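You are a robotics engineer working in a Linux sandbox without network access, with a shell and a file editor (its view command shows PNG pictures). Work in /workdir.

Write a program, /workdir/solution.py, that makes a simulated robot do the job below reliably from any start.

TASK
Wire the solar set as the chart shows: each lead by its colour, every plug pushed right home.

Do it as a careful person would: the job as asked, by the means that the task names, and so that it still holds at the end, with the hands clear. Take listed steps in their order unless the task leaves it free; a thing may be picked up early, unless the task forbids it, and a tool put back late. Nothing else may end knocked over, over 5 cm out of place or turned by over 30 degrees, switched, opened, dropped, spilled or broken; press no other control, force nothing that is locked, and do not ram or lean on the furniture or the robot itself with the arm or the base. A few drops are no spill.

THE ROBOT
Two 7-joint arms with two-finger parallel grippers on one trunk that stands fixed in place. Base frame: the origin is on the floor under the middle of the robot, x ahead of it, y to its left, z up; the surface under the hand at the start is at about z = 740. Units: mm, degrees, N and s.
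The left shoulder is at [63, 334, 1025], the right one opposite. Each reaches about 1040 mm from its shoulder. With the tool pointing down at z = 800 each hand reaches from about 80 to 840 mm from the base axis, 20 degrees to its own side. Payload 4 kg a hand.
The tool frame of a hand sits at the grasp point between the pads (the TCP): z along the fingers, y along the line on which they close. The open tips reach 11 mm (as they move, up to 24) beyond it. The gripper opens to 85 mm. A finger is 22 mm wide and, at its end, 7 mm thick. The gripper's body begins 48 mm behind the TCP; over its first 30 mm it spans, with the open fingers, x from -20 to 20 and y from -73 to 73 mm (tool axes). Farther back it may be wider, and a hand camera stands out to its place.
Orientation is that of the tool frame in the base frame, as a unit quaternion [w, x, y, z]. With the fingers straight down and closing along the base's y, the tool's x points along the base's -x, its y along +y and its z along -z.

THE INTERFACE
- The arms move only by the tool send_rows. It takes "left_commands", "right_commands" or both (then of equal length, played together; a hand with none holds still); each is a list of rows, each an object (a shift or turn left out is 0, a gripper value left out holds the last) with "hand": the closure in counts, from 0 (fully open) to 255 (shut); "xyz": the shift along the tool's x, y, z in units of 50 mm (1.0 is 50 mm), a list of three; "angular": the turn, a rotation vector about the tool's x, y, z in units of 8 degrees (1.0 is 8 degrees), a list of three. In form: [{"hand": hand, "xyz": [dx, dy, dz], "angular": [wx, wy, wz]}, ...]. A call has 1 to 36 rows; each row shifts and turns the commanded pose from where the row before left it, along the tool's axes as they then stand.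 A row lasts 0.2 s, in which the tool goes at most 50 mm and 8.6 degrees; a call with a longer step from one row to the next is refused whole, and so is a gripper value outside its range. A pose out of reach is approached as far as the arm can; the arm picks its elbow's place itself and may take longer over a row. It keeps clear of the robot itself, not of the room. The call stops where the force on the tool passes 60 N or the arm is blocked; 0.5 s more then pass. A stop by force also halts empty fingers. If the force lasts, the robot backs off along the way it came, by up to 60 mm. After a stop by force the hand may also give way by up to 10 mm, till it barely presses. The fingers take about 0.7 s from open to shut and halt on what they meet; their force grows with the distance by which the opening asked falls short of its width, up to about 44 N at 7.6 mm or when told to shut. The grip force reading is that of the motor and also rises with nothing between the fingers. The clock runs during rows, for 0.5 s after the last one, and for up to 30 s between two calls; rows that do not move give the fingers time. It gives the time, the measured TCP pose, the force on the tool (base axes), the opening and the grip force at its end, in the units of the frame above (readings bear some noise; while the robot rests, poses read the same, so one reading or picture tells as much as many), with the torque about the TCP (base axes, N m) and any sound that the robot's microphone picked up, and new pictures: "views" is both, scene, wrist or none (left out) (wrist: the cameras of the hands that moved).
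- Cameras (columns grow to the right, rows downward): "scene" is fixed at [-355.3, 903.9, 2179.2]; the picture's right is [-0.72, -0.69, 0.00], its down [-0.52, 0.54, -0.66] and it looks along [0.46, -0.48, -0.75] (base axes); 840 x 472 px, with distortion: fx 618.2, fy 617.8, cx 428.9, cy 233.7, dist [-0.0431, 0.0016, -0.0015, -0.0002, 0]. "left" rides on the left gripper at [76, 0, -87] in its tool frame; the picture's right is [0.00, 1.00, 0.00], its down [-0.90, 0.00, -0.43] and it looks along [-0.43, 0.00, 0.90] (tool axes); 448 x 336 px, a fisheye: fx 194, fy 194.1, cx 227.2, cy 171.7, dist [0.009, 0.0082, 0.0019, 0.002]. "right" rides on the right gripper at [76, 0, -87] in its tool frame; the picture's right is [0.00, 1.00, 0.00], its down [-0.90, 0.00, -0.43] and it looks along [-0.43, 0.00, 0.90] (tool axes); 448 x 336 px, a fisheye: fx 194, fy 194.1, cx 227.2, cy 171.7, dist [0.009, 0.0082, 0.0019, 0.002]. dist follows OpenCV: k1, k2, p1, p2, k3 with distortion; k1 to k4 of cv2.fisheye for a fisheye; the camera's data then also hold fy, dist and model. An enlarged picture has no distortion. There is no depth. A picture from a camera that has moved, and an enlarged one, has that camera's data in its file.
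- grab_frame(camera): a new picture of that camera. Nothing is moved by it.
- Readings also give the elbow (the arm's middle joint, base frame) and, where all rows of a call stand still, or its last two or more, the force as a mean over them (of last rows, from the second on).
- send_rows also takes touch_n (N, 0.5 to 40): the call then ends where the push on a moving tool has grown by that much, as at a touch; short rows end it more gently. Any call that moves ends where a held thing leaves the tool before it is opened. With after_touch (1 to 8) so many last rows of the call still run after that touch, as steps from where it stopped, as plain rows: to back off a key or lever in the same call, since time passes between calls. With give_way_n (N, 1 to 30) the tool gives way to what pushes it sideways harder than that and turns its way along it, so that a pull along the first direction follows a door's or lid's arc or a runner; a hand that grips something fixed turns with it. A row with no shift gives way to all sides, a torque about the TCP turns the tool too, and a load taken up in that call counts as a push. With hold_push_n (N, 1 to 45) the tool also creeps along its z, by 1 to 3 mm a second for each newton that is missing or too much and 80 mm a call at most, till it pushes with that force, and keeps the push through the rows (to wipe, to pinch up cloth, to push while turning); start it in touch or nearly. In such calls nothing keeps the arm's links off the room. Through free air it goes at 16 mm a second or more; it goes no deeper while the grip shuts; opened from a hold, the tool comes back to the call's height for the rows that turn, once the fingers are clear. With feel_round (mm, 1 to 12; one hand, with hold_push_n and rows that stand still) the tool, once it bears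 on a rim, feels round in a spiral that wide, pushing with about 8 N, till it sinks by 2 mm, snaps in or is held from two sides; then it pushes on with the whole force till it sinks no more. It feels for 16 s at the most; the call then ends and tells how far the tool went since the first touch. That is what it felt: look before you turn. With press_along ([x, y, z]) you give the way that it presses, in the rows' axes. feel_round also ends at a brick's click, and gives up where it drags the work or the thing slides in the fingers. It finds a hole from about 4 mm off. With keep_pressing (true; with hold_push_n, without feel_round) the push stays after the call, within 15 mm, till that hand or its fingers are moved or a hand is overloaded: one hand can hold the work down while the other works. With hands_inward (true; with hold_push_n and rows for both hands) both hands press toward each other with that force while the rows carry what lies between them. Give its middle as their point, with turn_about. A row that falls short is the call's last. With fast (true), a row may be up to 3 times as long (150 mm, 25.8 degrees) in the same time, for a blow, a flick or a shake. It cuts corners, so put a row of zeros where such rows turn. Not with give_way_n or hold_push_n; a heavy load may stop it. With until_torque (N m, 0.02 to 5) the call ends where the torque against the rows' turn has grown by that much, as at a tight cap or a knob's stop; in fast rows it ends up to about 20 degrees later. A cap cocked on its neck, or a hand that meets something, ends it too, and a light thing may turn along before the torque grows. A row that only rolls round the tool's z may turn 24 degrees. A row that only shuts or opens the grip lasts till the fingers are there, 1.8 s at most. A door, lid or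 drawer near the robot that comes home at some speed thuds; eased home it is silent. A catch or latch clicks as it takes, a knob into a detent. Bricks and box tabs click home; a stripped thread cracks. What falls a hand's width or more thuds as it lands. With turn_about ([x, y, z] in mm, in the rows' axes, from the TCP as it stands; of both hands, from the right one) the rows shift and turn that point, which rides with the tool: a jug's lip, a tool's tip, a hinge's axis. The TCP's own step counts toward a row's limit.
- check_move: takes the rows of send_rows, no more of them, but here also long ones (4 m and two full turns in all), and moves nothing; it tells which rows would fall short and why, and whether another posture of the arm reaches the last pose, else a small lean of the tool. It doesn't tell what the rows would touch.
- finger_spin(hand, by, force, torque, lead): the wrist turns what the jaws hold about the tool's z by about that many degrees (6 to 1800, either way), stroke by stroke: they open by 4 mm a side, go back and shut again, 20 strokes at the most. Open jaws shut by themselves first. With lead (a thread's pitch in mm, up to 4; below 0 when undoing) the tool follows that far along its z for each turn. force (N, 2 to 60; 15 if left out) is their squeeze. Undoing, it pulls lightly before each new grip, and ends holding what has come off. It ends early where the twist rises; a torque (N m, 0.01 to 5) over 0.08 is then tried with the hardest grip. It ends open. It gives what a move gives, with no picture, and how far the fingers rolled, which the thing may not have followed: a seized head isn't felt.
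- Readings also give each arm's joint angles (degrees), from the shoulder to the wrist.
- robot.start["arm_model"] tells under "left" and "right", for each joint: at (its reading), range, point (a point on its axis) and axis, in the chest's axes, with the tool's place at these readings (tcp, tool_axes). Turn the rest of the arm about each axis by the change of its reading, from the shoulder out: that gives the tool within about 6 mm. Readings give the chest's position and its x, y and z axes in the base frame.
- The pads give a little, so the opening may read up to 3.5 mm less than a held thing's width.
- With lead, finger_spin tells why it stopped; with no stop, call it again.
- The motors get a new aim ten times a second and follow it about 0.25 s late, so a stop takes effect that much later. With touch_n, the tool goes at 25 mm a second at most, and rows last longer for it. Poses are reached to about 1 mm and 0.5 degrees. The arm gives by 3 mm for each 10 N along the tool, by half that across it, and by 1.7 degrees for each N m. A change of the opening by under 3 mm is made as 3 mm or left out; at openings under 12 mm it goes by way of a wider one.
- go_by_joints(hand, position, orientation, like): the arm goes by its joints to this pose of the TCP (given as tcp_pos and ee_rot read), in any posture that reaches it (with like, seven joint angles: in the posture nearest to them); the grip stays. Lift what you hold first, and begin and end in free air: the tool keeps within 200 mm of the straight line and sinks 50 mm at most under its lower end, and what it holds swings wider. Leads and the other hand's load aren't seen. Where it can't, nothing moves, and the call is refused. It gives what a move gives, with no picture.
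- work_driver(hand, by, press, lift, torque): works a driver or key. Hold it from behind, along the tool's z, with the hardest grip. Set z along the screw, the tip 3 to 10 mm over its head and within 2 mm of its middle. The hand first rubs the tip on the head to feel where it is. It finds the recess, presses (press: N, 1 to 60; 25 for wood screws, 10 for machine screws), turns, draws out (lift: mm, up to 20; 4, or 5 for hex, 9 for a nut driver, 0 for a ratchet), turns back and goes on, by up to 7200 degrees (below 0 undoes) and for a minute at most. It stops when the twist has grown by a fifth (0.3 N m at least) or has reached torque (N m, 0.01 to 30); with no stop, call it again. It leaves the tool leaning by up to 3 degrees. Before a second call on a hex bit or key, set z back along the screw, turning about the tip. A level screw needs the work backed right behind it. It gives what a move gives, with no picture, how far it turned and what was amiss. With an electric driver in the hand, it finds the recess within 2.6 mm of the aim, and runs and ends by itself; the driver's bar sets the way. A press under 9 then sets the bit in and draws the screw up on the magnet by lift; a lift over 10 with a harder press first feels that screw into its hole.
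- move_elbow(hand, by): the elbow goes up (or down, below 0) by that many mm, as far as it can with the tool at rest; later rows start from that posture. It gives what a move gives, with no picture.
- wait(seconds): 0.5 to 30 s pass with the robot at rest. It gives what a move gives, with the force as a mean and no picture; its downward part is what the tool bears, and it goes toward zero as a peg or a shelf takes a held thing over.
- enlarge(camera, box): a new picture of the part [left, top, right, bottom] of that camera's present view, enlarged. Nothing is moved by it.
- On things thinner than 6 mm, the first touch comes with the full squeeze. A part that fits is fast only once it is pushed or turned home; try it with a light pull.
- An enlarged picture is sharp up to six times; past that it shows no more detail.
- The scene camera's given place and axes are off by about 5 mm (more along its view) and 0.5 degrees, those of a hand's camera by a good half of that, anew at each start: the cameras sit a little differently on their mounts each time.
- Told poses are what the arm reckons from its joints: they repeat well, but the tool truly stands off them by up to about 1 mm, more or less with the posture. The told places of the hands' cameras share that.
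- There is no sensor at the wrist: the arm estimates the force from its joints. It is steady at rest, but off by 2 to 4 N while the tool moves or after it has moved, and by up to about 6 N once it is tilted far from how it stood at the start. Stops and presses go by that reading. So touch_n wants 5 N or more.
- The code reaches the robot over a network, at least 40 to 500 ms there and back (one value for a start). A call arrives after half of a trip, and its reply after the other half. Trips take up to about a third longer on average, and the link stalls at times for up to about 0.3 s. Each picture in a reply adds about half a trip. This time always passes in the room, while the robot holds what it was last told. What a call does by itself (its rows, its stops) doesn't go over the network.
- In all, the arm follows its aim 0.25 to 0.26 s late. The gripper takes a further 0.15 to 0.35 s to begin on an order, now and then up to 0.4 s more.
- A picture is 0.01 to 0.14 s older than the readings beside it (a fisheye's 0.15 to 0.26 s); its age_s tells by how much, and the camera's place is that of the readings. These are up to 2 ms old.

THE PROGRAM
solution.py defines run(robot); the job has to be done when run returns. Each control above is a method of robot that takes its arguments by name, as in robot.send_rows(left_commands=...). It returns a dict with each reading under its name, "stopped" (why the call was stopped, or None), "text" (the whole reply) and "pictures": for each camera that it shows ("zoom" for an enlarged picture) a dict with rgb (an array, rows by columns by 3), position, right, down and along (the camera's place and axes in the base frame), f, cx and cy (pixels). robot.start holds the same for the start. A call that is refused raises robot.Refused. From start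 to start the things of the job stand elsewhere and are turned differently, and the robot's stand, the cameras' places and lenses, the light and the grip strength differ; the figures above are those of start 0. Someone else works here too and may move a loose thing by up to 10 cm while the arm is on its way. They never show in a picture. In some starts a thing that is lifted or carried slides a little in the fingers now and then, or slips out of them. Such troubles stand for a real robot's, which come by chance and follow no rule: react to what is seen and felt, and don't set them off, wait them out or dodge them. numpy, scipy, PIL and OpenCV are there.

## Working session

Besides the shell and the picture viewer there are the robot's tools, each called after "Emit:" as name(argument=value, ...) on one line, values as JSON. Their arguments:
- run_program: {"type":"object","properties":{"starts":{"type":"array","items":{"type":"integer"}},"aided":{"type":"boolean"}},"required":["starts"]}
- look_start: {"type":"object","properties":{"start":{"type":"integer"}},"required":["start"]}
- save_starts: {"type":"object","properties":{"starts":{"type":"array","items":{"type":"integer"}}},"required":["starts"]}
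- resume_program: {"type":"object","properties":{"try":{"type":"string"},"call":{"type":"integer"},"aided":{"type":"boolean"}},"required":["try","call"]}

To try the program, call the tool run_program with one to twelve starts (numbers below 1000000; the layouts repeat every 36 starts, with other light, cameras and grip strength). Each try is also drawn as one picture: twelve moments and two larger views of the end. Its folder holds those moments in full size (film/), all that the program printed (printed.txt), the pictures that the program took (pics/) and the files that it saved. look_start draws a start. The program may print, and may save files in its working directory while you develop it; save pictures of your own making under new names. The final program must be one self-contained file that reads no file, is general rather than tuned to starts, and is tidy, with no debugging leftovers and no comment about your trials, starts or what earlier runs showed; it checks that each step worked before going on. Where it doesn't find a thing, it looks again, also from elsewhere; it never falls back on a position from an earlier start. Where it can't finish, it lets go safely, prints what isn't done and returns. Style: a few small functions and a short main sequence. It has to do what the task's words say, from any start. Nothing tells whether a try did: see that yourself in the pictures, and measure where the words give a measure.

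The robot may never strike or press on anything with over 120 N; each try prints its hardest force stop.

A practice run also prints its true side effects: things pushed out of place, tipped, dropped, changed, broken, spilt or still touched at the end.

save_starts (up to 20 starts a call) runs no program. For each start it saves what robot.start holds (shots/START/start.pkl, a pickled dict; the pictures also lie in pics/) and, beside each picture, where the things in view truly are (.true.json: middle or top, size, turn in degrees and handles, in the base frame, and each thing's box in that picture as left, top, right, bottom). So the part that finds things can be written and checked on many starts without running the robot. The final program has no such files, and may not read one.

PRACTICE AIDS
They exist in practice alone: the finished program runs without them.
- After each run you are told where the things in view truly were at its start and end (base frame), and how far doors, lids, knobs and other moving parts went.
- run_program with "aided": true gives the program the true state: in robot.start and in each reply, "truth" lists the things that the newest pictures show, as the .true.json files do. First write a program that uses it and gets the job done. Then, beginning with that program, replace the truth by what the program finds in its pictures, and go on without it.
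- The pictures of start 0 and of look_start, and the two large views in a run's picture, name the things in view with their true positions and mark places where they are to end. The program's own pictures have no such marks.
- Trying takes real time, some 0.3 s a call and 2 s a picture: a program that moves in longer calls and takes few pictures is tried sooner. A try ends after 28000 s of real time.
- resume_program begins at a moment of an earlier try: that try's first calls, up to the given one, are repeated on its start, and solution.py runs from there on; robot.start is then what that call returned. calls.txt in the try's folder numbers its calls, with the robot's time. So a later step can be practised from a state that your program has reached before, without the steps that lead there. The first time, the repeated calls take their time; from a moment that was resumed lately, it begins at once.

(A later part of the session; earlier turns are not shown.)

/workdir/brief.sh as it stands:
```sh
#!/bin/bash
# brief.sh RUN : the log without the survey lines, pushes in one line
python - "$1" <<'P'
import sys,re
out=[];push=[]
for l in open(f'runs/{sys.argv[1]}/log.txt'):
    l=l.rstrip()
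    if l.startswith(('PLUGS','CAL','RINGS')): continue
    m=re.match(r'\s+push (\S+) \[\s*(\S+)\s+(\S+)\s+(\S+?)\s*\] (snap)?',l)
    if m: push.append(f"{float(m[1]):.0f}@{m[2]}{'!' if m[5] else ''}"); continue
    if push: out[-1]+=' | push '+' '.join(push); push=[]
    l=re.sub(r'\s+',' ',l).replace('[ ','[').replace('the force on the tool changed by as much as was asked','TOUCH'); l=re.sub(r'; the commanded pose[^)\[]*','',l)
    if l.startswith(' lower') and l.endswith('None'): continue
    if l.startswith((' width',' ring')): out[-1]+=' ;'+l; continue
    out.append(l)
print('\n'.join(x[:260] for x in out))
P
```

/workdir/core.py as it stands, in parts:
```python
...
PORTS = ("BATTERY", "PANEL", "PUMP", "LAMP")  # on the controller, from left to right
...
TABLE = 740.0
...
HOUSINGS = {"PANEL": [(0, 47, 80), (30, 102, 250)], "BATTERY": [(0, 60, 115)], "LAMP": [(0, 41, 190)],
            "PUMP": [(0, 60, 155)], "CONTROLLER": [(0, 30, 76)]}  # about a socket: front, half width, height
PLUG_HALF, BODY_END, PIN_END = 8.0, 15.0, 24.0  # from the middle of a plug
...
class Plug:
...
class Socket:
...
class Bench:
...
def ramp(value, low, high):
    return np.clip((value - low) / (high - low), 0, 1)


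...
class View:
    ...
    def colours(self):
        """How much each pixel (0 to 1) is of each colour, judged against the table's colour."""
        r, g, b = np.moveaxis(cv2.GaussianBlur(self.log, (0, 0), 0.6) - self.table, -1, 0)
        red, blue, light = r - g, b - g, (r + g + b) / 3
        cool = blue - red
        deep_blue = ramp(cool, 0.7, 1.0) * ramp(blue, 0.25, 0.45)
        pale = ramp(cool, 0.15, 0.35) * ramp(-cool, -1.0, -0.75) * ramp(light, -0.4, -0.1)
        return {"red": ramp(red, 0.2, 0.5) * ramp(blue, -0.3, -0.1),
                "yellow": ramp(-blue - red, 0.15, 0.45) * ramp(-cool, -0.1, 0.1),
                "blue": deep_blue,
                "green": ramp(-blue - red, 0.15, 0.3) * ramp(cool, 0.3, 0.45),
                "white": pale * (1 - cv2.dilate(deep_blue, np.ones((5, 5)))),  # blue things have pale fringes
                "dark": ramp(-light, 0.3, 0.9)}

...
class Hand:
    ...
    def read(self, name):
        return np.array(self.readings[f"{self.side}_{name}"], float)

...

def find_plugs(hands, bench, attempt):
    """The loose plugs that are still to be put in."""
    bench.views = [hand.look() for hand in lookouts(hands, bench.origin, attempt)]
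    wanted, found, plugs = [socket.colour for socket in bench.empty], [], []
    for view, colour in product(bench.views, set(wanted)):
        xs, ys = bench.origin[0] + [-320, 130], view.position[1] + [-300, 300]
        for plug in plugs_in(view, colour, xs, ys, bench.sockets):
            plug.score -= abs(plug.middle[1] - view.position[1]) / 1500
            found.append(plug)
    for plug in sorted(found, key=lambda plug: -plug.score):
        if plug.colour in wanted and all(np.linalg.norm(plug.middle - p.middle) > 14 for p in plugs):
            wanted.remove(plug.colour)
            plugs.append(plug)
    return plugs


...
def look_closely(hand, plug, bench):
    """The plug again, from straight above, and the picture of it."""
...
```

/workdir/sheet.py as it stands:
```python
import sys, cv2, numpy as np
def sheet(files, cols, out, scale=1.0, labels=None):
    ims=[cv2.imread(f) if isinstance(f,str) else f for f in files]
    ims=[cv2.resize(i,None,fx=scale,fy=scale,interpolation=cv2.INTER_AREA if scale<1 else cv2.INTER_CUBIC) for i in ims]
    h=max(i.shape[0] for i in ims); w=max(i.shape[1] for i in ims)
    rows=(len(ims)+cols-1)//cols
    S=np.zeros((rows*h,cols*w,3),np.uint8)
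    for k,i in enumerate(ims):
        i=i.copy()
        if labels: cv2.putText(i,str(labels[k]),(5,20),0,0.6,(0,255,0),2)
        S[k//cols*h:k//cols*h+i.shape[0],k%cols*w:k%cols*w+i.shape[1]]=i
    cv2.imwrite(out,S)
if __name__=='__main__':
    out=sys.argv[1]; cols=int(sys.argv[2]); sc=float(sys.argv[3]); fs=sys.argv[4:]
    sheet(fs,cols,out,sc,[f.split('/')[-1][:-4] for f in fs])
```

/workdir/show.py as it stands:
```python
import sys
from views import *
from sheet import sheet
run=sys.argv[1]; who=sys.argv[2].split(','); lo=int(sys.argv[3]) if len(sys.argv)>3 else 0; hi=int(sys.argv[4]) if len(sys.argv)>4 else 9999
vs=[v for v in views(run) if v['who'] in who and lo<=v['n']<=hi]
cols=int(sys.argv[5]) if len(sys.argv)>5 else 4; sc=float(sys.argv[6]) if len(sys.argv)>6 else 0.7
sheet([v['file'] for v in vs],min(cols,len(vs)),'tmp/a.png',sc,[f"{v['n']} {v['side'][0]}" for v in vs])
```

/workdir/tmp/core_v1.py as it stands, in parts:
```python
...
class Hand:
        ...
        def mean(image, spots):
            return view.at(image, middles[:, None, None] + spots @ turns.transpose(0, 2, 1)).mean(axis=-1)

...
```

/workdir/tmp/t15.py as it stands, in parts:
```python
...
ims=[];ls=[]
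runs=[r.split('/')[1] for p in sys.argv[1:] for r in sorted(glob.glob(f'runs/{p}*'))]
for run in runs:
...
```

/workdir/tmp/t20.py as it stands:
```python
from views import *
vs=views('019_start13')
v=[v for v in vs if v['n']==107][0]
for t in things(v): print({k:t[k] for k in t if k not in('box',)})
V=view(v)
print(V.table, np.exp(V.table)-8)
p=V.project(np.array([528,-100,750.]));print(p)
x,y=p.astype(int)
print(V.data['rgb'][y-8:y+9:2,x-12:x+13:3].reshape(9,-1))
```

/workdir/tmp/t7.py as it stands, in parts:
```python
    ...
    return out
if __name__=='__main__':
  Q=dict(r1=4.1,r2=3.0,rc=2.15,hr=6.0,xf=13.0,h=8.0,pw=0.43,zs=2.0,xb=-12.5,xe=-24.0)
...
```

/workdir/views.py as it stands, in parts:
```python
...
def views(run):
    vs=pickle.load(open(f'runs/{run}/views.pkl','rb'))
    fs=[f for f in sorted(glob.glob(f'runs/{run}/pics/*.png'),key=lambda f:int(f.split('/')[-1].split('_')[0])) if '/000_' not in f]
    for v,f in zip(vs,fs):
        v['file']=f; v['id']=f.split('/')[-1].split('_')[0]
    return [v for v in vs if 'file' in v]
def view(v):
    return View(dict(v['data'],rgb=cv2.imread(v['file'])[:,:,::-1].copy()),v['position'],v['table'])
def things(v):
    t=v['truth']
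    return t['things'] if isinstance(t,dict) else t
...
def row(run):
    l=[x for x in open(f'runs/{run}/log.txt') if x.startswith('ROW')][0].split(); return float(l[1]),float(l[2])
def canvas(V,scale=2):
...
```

```bash
cd /workdir && echo $PYTHONPATH; PYTHONPATH=.:$PYTHONPATH python tmp/t20.py
```

```text
{'name': 'yellow lead', 'centre': [546.0, 140.0, 748.0], 'corners': [[578.0, 295.0, 756.0], [463.0, 18.0, 742.0], [510.0, -77.0, 748.0], [669.0, 310.0, 780.0]], 'top_z': 780.0}
{'name': 'yellow plug', 'centre': [691.0, 310.0, 780.0], 'size': [16.0, 16.0, 48.0], 'yaw': -90.0, 'tilt': 90, 'foot_top_z': [772.0, 788.0]}
{'name': 'yellow plug', 'centre': [518.0, -97.0, 748.0], 'size': [16.0, 16.0, 48.0], 'yaw': -158.0, 'tilt': 90, 'foot_top_z': [740.0, 756.0]}
{'name': 'red lead', 'centre': [501.0, -464.0, 743.0], 'corners': [[511.0, -368.0, 748.0], [421.0, -430.0, 742.0], [495.0, -554.0, 742.0], [593.0, -493.0, 748.0]], 'top_z': 748.0}
{'name': 'red plug', 'centre': [529.0, -356.0, 748.0], 'size': [16.0, 16.0, 48.0], 'yaw': -57.0, 'tilt': 90, 'foot_top_z': [740.0, 756.0]}
{'name': 'red plug', 'centre': [611.0, -481.0, 748.0], 'size': [16.0, 16.0, 48.0], 'yaw': -57.0, 'tilt': 90, 'foot_top_z': [740.0, 756.0]}
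{'name': 'white lead', 'centre': [461.0, 260.0, 743.0], 'corners': [[413.0, 328.0, 742.0], [402.0, 199.0, 742.0], [520.0, 183.0, 748.0], [524.0, 333.0, 748.0]], 'top_z': 748.0}
{'name': 'white plug', 'centre': [546.0, 332.0, 748.0], 'size': [16.0, 16.0, 48.0], 'yaw': -92.0, 'tilt': 90, 'foot_top_z': [740.0, 756.0]}
{'name': 'white plug', 'centre': [542.0, 182.0, 748.0], 'size': [16.0, 16.0, 48.0], 'yaw': -91.0, 'tilt': 90, 'foot_top_z': [740.0, 756.0]}
{'name': 'blue lead', 'centre': [546.0, -1.0, 743.0], 'corners': [[598.0, 81.0, 748.0], [484.0, 61.0, 742.0], [504.0, -76.0, 742.0], [617.0, -68.0, 748.0]], 'top_z': 748.0}
{'name': 'blue plug', 'centre': [619.0, 84.0, 748.0], 'size': [16.0, 16.0, 48.0], 'yaw': -82.0, 'tilt': 90, 'foot_top_z': [740.0, 756.0]}
{'name': 'blue plug', 'centre': [639.0, -65.0, 748.0], 'size': [16.0, 16.0, 48.0], 'yaw': -82.0, 'tilt': 90, 'foot_top_z': [740.0, 756.0]}
{'name': 'wiring chart', 'centre': [968.0, -52.0, 873.0], 'size': [420.0, 193.0, 265.0], 'yaw': -88.0, 'tilt': 0, 'foot_top_z': [740.0, 1005.0]}
[5.4 5.1 4.8] [205.8 153.7 109.7]
[113.6  68.8]
[[216 159 111 207 154 102 226 193 115 255 245 147 255 255 168 253 253 178 255 250 146 191 154  70  79  77 100]
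 [222 165 115 217 178 111 255 252 162 254 251 157 252 254 166 255 254 162 255 235 118 184 136  64  94  90 117]
 [213 159 109 255 251 177 255 255 175 255 255 165 254 252 148 255 237 124 236 187  96 150 107  65 112 104 130]
 [216 162 114 254 231 163 255 255 174 255 254 149 255 238 121 229 180  84 169 121  72 165 123  89 141 129 146]
 [213 163 117 206 178 127 255 255 168 255 234 118 231 180  84 179 131  74 177 132  92 182 135  97 158 140 148]
 [215 166 123 163 130  88 255 231 146 232 181  95 193 141  83 188 137  96 191 143 101 196 146 106 168 143 138]
 [220 163 118 223 172 124 217 165 111 212 157 106 198 146 103 200 145 104 203 152 108 196 147 104 181 151 141]
 [226 170 120 223 165 121 216 161 114 209 156 114 205 150 109 208 153 110 209 156 110 200 148 103 190 151 133]
 [225 167 117 225 167 119 221 165 120 214 161 114 210 157 110 210 154 108 213 158 113 208 155 108 197 155 129]]
```

```bash
cd /workdir && cat > evalplugs.py <<'E'
import sys,glob,os,pickle
from views import *
from multiprocessing import Pool
def bench_of(run,v):
    l=[x for x in open(f'runs/{run}/log.txt') if x.startswith('RINGS')][-1]
    seen=eval(l[l.index('[(')-0:])
    of={c:[p for p in seen if p[2]==c] for c in ("green","red","blue","pale")}
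    x=np.median([p[0] for p in seen]); yc=np.mean([p[1] for p in of['green']])
    labels=[(n,"CONTROLLER") for n in PORTS]+[(n,n) for n in ("BATTERY","PUMP","PANEL","LAMP")]
    return Bench(np.array([x,yc,TABLE]),[Socket(*l,np.array([x,p[1],780.])) for l,p in zip(labels,sum(of.values(),[]))])
def true_plugs(vs):
    ps=[]
    for v in vs:
        for t in things(v) or []:
            if t['name'].endswith('plug') and all(np.linalg.norm(np.array(t['centre'])-p['centre'])>8 for p in ps): ps.append(t)
    return ps
def mark(bench,ps):
    for s in bench.sockets: s.filled=any(np.linalg.norm(np.array(p['centre'])-s.place+[14,0,0])<8 for p in ps)
class FakeHand:
    def __init__(s,v): s.v=v
    def look(s): return view(s.v)
def one(run):
    vs=[v for v in views(run) if v['who']=='find_plugs']; out=[]; bench=bench_of(run,vs[0]); seen=set()
    for i in range(0,len(vs)-3,4):
        g=vs[i:i+4]; ps=true_plugs(g); mark(bench,ps)
        loose=[p for p in ps if p['centre'][2]<770]
        key=tuple(sorted((round(p['centre'][0]/10),round(p['centre'][1]/10)) for p in loose))+(round(g[0]['position'][1]/20),)
        if key in seen: continue
        seen.add(key)
        core.lookouts=lambda *a:[FakeHand(v) for v in g]
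        found=core.find_plugs(None,bench,0)
        for p in loose:
            c=p['name'].split()[0]; m=[f for f in found if f.colour==c and np.linalg.norm(f.middle[:2]-p['centre'][:2])<14]
            if not m: out.append(('MISS',run,g[0]['n'],c,p['centre'],p['tilt'],0))
            else:
                dy=(m[0].yaw-p['yaw']-90+180)%360-180
                out.append(('YAW' if abs(dy)>35 else 'ok',run,g[0]['n'],c,p['centre'],round(dy),round(float(m[0].score),2)))
        for f in found:
            if not any(p['name'].split()[0]==f.colour and np.linalg.norm(f.middle[:2]-p['centre'][:2])<14 for p in loose):
                out.append(('FALSE',run,g[0]['n'],f.colour,f.middle.round(),f.yaw,round(float(f.score),2)))
    return out
if __name__=='__main__':
    runs=[r.split('/')[-1] for p in sys.argv[1:] for r in sorted(glob.glob(f'runs/{p}*'))]
    with Pool(2) as P: res=sum(P.map(one,runs,1),[])
    for r in res:
        if r[0]!='ok': print(*r)
    ok=np.array([r[-1] for r in res if r[0]=='ok']); print(len(ok),'ok; score percentiles',np.percentile(ok,[0,1,5,25,50]).round(2).tolist())
E
time python evalplugs.py 018 019
```

```text
YAW 018_start3 250 blue [631.0, 55.0, 749.0] 177 1.36
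YAW 018_start3 380 blue [629.0, 47.0, 748.0] 179 1.2
YAW 018_start3 421 blue [629.0, 47.0, 748.0] 179 1.22
YAW 018_start3 453 blue [629.0, 47.0, 748.0] 179 1.21
YAW 018_start3 564 blue [629.0, 47.0, 748.0] 179 1.24
YAW 019_start11 154 yellow [441.0, 108.0, 755.0] -39 1.12
MISS 019_start13 104 yellow [518.0, -97.0, 748.0] 90 0
FALSE 019_start13 104 yellow [588. 150. 748.] 90.0 0.77
MISS 019_start13 160 yellow [486.0, -54.0, 748.0] 90 0
863 ok; score percentiles [0.85, 1.08, 1.22, 1.41, 1.48]
real	0m14.557s
user	0m27.858s
sys	0m0.495s
```

```bash
cd /workdir && cat > evalclose.py <<'E'
import sys,glob
from evalplugs import *
def one(run):
    vs=views(run); bench=bench_of(run,vs[0]); out=[]; last=None
    for v in vs:
        if v['who'] not in('look_down','look_closely'): continue
        V=view(v); ps=true_plugs([v]); 
        allp=true_plugs([u for u in vs if u['who']=='find_plugs' and u['n']<v['n']][-4:]); mark(bench,allp)
        for p in ps:
            c=np.array(p['centre'])
            if c[2]>770 or np.linalg.norm(c[:2]-v['position'][:2]-[70,0])>90: continue
            col=p['name'].split()[0]
            core.look_down=lambda *a,**k:V
            try: f,_=core.look_closely(None,Plug(col,c+[2,-2,0],p['yaw']+90,1),bench)
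            except Trouble: out.append(('MISS',run,v['n'],col,c,p['tilt'],0)); continue
            dy=(f.yaw-p['yaw']-90+180)%360-180; d=np.linalg.norm(f.middle[:2]-c[:2])
            out.append(('YAW' if abs(dy)>12 else 'POS' if d>4.5 else 'ok',run,v['n'],col,c,p['tilt'],round(dy),round(d,1),round(float(f.score),2)))
    return out
if __name__=='__main__':
    runs=[r.split('/')[-1] for p in sys.argv[1:] for r in sorted(glob.glob(f'runs/{p}*'))]
    with Pool(2) as P: res=sum(P.map(one,runs,1),[])
    for r in res:
        if r[0]!='ok': print(*r)
    ok=np.array([r[-1] for r in res if r[0]=='ok']); print(len(ok),'ok; score percentiles',np.percentile(ok,[0,1,5,25,50]).round(2).tolist())
E
time python evalclose.py 018 019
```

```text
MISS 019_start1 124 blue [564. -20. 748.] 90 0
MISS 019_start1 145 blue [564. -20. 748.] 90 0
MISS 019_start1 166 blue [564. -20. 748.] 90 0
MISS 019_start1 187 blue [564. -20. 748.] 90 0
MISS 019_start1 208 blue [564. -20. 748.] 90 0
MISS 019_start1 230 blue [564. -20. 748.] 90 0
MISS 019_start1 252 blue [564. -20. 748.] 90 0
MISS 019_start1 273 blue [564. -20. 748.] 90 0
MISS 019_start1 294 blue [564. -20. 748.] 90 0
MISS 019_start1 315 blue [564. -20. 748.] 90 0
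POS 019_start11 169 yellow [441. 108. 755.] 53 3 11.1 0.5
MISS 019_start13 48 yellow [573. -97. 748.] 90 0
300 ok; score percentiles [0.48, 0.49, 0.54, 0.59, 0.63]
real	0m23.695s
user	0m43.639s
sys	0m1.694s
```

```bash
cd /workdir && grep -h "STOP" runs/01[4-9]*/log.txt | sed 's/STOP [0-9]* //; s/row [0-9]*//; s/\[.*//' | sort | uniq -c | sort -rn | head -20; python - <<'E'
import glob,re,numpy as np
# shifts of the plug in the fingers between the pick and the socket
for f in sorted(glob.glob('runs/019*/log.txt')):
    L=open(f).read().split('JOB'); out=[]
    for j in L:
        h=re.findall(r'held \[(.*?)\] dip (\S+)',j)
        if len(h)>1:
            a,b=[np.array([*map(float,x[0].split()),float(x[1])]) for x in h[-2:]]
            if np.abs(a-b)[:3].max()>2.5 or abs(a-b)[3]>6: out.append((b-a).round(1).tolist())
    print(f,out)
E
tail -5 runs/019_start12/calls.txt
```

```text
      3    stopped in  (right hand): the force on the tool changed by as much as was asked; the commanded pose now lies on the row's line, as far along as the tool got 
      3    stopped in  (left hand): the force on the tool changed by as much as was asked; the commanded pose now lies on the row's line, as far along as the tool got 
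      1    stopped in  (left hand): the force on the tool passed its limit at 60 N (the readings are from after the stop); the commanded pose is now the measured one 
      1    stopped in  (left hand): the arm was blocked; the commanded pose is now the measured one 
runs/019_start1/log.txt []
runs/019_start10/log.txt [[-0.2, -0.1, -3.3, -3.2]]
runs/019_start11/log.txt []
runs/019_start12/log.txt []
runs/019_start13/log.txt []
runs/019_start3/log.txt []
runs/019_start4/log.txt []
runs/019_start5/log.txt [[1.0, 0.1, -1.0, -6.2]]
runs/019_start6/log.txt [[3.2, 0.2, -1.6, -1.2]]
runs/019_start7/log.txt []
runs/019_start8/log.txt []
runs/019_start9/log.txt []
670 1509.0 s enlarge
671 1509.9 s check_move
672 1513.4 s send_rows
673 1513.9 s enlarge
674 1519.7 s go_by_joints
```

```bash
cd /workdir && python - <<'E'
import re
s=open('core.py').read()
s=s.replace('''        return {"red": ramp(red, 0.2, 0.5) * ramp(blue, -0.3, -0.1),
                "yellow": ramp(-blue - red, 0.15, 0.45) * ramp(-cool, -0.1, 0.1),
                "blue": deep_blue,
''','''        yellow = ramp(-blue - red, 0.15, 0.4) * np.maximum(ramp(-cool, -0.1, 0.1), ramp(light, 0, 0.2))
        return {"red": ramp(red, 0.2, 0.5) * ramp(blue, -0.3, -0.1),
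                "yellow": yellow,
                "blue": deep_blue,
''')
s=s.replace('''"white": pale * (1 - cv2.dilate(deep_blue, np.ones((5, 5)))),''','''"white": pale * (1 - yellow) * (1 - cv2.dilate(deep_blue, np.ones((5, 5)))),''')
open('core.py','w').write(s)
E
python evalplugs.py 018 019; python evalclose.py 018 019
cat > tmp/t21.py <<'E'
from views import *
from sheet import sheet
ims=[]
for run,n in (('019_start13',48),('019_start13',107),('019_start13',163),('019_start1',124),('018_start3',253)):
    v=min(views(run),key=lambda v:abs(v['n']-n)); V=view(v); c=V.colours
    m=np.stack([c['blue']+c['white'],c['yellow']+c['white'],c['red']+c['yellow']+c['white']],-1).clip(0,1)*255
    im=np.vstack([V.data['rgb'][:,:,::-1],m.astype(np.uint8)]); ims.append(cv2.copyMakeBorder(im,0,896-len(im),0,0,0))
cv2.imwrite('tmp/a.png',np.hstack(ims))
E
python tmp/t21.py
```

```text
YAW 018_start3 250 blue [631.0, 55.0, 749.0] 177 1.36
YAW 018_start3 380 blue [629.0, 47.0, 748.0] 179 1.2
YAW 018_start3 421 blue [629.0, 47.0, 748.0] 179 1.22
YAW 018_start3 453 blue [629.0, 47.0, 748.0] 179 1.21
YAW 018_start3 564 blue [629.0, 47.0, 748.0] 179 1.24
866 ok; score percentiles [0.91, 1.09, 1.22, 1.41, 1.48]
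MISS 019_start1 124 blue [564. -20. 748.] 90 0
MISS 019_start1 145 blue [564. -20. 748.] 90 0
MISS 019_start1 166 blue [564. -20. 748.] 90 0
MISS 019_start1 187 blue [564. -20. 748.] 90 0
MISS 019_start1 208 blue [564. -20. 748.] 90 0
MISS 019_start1 230 blue [564. -20. 748.] 90 0
MISS 019_start1 252 blue [564. -20. 748.] 90 0
MISS 019_start1 273 blue [564. -20. 748.] 90 0
MISS 019_start1 294 blue [564. -20. 748.] 90 0
MISS 019_start1 315 blue [564. -20. 748.] 90 0
POS 019_start11 169 yellow [441. 108. 755.] 53 3 11.1 0.5
301 ok; score percentiles [0.48, 0.49, 0.54, 0.59, 0.63]
```

View /workdir/tmp/a.png

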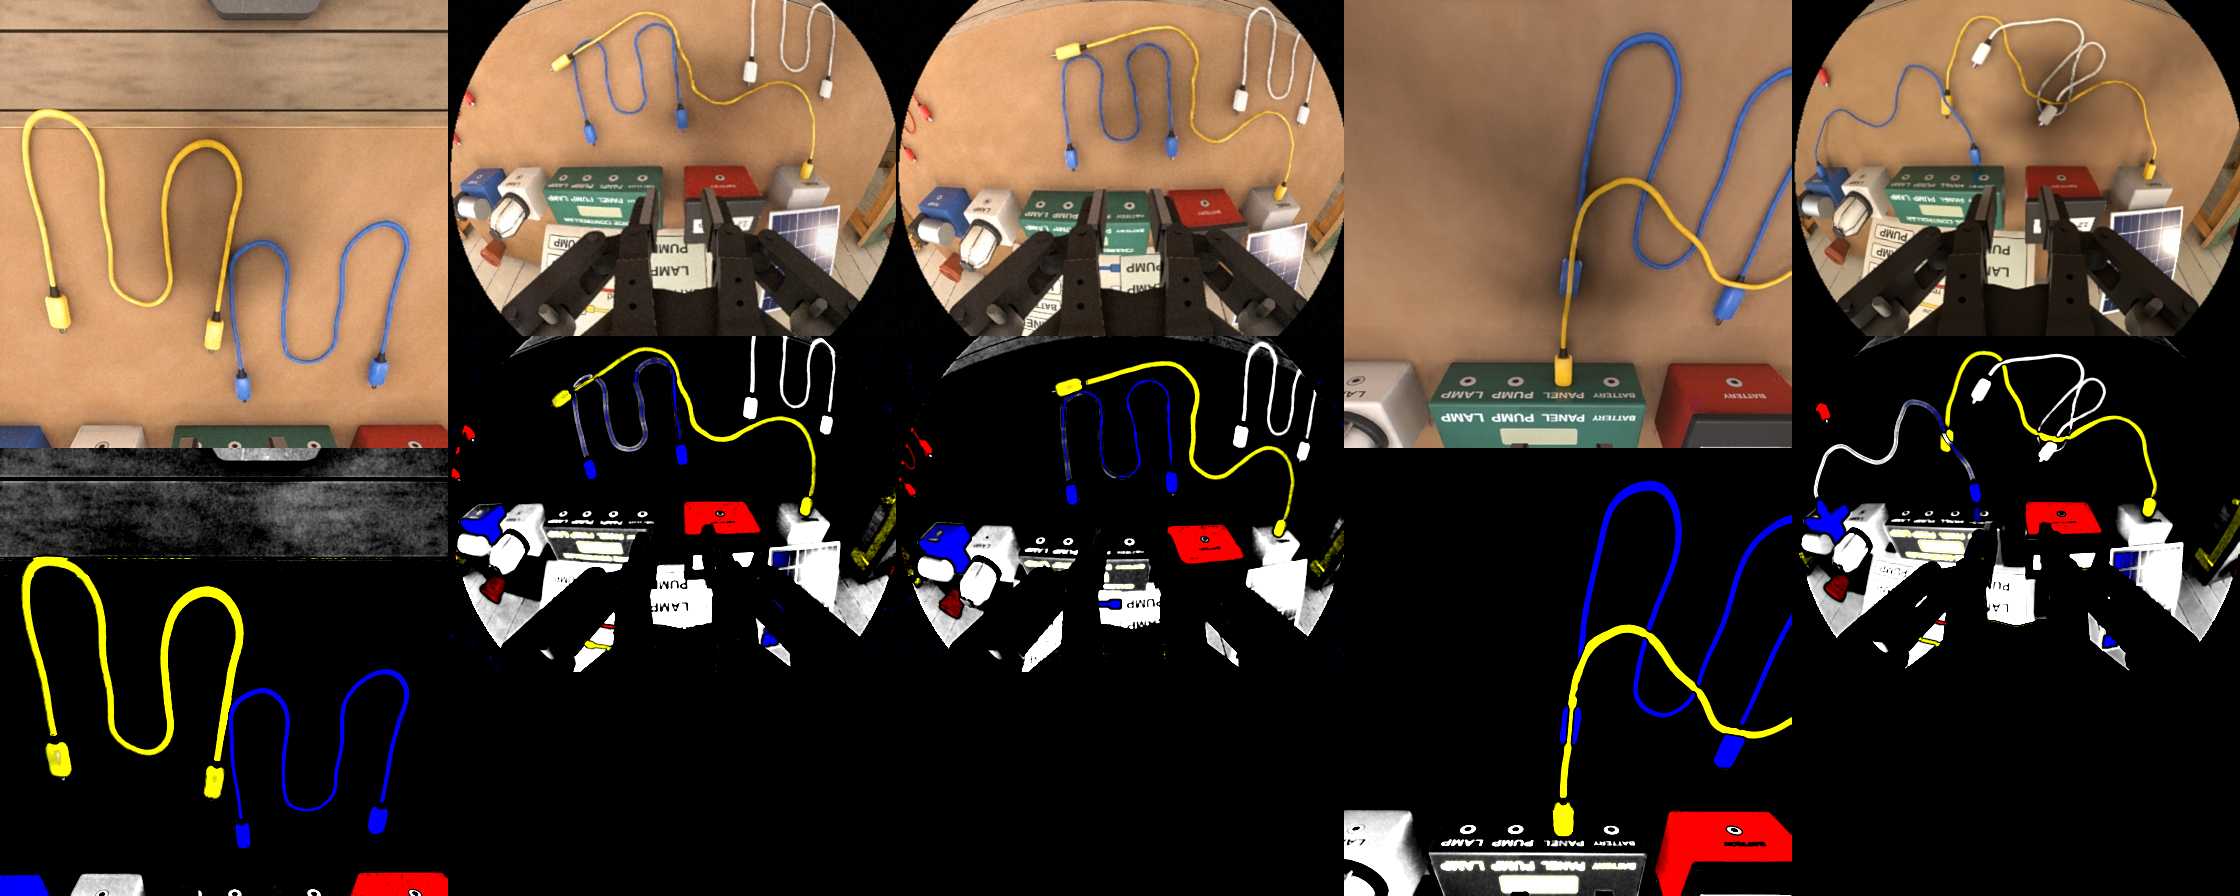

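```bash
cd /workdir && ./brief.sh 018_start1 | grep -v '^\s*$' | tail -22 | cut -c1-230; ls runs/018_start1/film; tail -25 runs/018_start1/calls.txt
```

```text
 TROUBLE the left hand did not get there (stopped in row 5 (left hand): TOUCH)
 set down [445. -100. 748.] 0
 STOP 252 stopped in row 18 (left hand): TOUCH[2.3, 5.9, -1.7] [1.4, 1.4, -1.5]
 TROUBLE the left hand did not get there (stopped in row 18 (left hand): TOUCH)
 STOP 255 stopped in row 8 (left hand): the arm was blocked[5.8, 5.1, -8.7] [1.3, 0.6, -1.2]
CRASH Traceback (most recent call last):
 File "solution.py", line 835, in run
 try: _run(_S['robot'])
 ~~~~^^^^^^^^^^^^^
 File "solution.py", line 790, in run
 wire_all(hands, bench)
 ~~~~~~~~^^^^^^^^^^^^^^
 File "solution.py", line 778, in wire_all
 let_go(hand, bench)
 ~~~~~~^^^^^^^^^^^^^
 File "solution.py", line 640, in let_go
 hand.move((up, hand.axes), (np.array([min(up[0], bench.origin[0] - 150), up[1], TABLE + 260]), hand.axes))
 ~~~~~~~~~^^^^^^^^^^^^^^^^^^^^^^^^^^^^^^^^^^^^^^^^^^^^^^^^^^^^^^^^^^^^^^^^^^^^^^^^^^^^^^^^^^^^^^^^^^^^^^^^^
 File "solution.py", line 291, in move
 raise Trouble(f"the {self.side} hand did not get there ({reply['stopped']})")
<run_path>.Trouble: the left hand did not get there (stopped in row 8 (left hand): the arm was blocked)
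END 448.5 255 908 {'send_rows': (115, 316), 'enlarge': (22, 19), 'check_move': (52, 18), 'grab_frame': (26, 22), 'go_by_joints': (21, 67), 'send_rows_touch': (19, 461)}
00_0s.png
01_19s.png
02_52s.png
03_88s.png
04_107s.png
05_137s.png
06_172s.png
07_220s.png
08_260s.png
09_323s.png
10_401s.png
11_449s.png
231 397.6 s go_by_joints
232 397.9 s check_move
233 398.0 s check_move
234 400.6 s send_rows
235 400.8 s enlarge
236 401.1 s check_move
237 402.2 s send_rows
238 404.1 s send_rows
239 407.6 s send_rows
240 409.8 s send_rows
241 410.0 s enlarge
242 410.5 s check_move
243 411.9 s send_rows
244 414.5 s send_rows
245 415.7 s send_rows
246 417.3 s send_rows
247 420.2 s send_rows
248 420.4 s enlarge
249 423.0 s send_rows
250 425.2 s send_rows
251 425.4 s check_move
252 439.5 s send_rows
253 444.3 s send_rows
254 445.8 s send_rows
255 448.5 s send_rows
```

```bash
cd /workdir && python show.py 018_start1 look_closely,held_plug 230 260 4 0.9; python - <<'E'
import cv2,numpy as np
a=cv2.imread('tmp/a.png'); b=cv2.imread('runs/018_start1/film/11_449s.png'); print(a.shape,b.shape)
b=cv2.resize(b,(a.shape[1],int(b.shape[0]*a.shape[1]/b.shape[1])))
cv2.imwrite('tmp/a.png',np.vstack([a,b]))
E
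./brief.sh 018_start1 | grep -v '^\s*$' | tail -34 | head -16 | cut -c1-230
```

```text
(403, 1209, 3) (400, 640, 3)
 close [524.7 96.1 748. ] -3 0.65 crowd 0.0 level 0.0 | true [525. 96. 748.] yaw -3 tilt 89 ; width 15.7
 held [-1.1 -0.1 0.3] dip 0.5 0.6 at [524.3 95.6 748.4] | true [525. 95. 748.] yaw -3 tilt 90
 held [0.2 0.4 -0.3] dip -0.1 0.61 at [607.5 311.1 776.9] | true [607. 310. 777.] yaw 0 tilt 90 ; ring [655. 310.8 779.6] 0.71 | push 2@2.5 6@4.5 7@8.5 10@10.1! 18@10.2
JOB right yellow [473. -65.5 748. ] PANEL CONTROLLER 329.7 call 192
 close [473.3 -64.2 748. ] -70 0.64 crowd 0.003 level 0.0 | true [472. -65. 748.] yaw -72 tilt 90 ; width 15.7
 held [0.2 -0. -0.1] dip -0.3 0.6 at [474.5 -64.8 747.6] | true [474. -63. 748.] yaw -70 tilt 90
 held [0.2 -0. -0.1] dip -0.2 0.66 at [606.3 -26.7 777.1] | true [605. -26. 778.] yaw 0 tilt 90 ; ring [655. -26.3 780.3] 0.76 | push 2@3.3 5@5.4 10@6.6 12@9.3 16@11.4! 24@11.7
JOB left white [529. 256. 748.] LAMP LAMP 397.6 call 232
 close [527.5 255.8 748. ] -12 0.7 crowd 0.007 level -0.26 | true [528. 256. 748.] yaw -12 tilt 90 ; width 15.7
 held [5.6 1.2 -15.9] dip 39.9 0.43 at [533.9 256.4 732.1] | true [528. 256. 748.] yaw -12 tilt 90 ; width 15.7
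 held [-4. 0. -4.2] dip -37.3 0.48 at [530.3 259.5 743.6] | true [530. 259. 748.] yaw -13 tilt 90
 STOP 249 stopped in row 5 (left hand): TOUCH[-2.8, 0.1, 2.5] [1.6, 0.9, -1.3]
 TROUBLE the left hand did not get there (stopped in row 5 (left hand): TOUCH)
 set down [445. -100. 748.] 0
 STOP 252 stopped in row 18 (left hand): TOUCH[2.3, 5.9, -1.7] [1.4, 1.4, -1.5]
 TROUBLE the left hand did not get there (stopped in row 18 (left hand): TOUCH)
```

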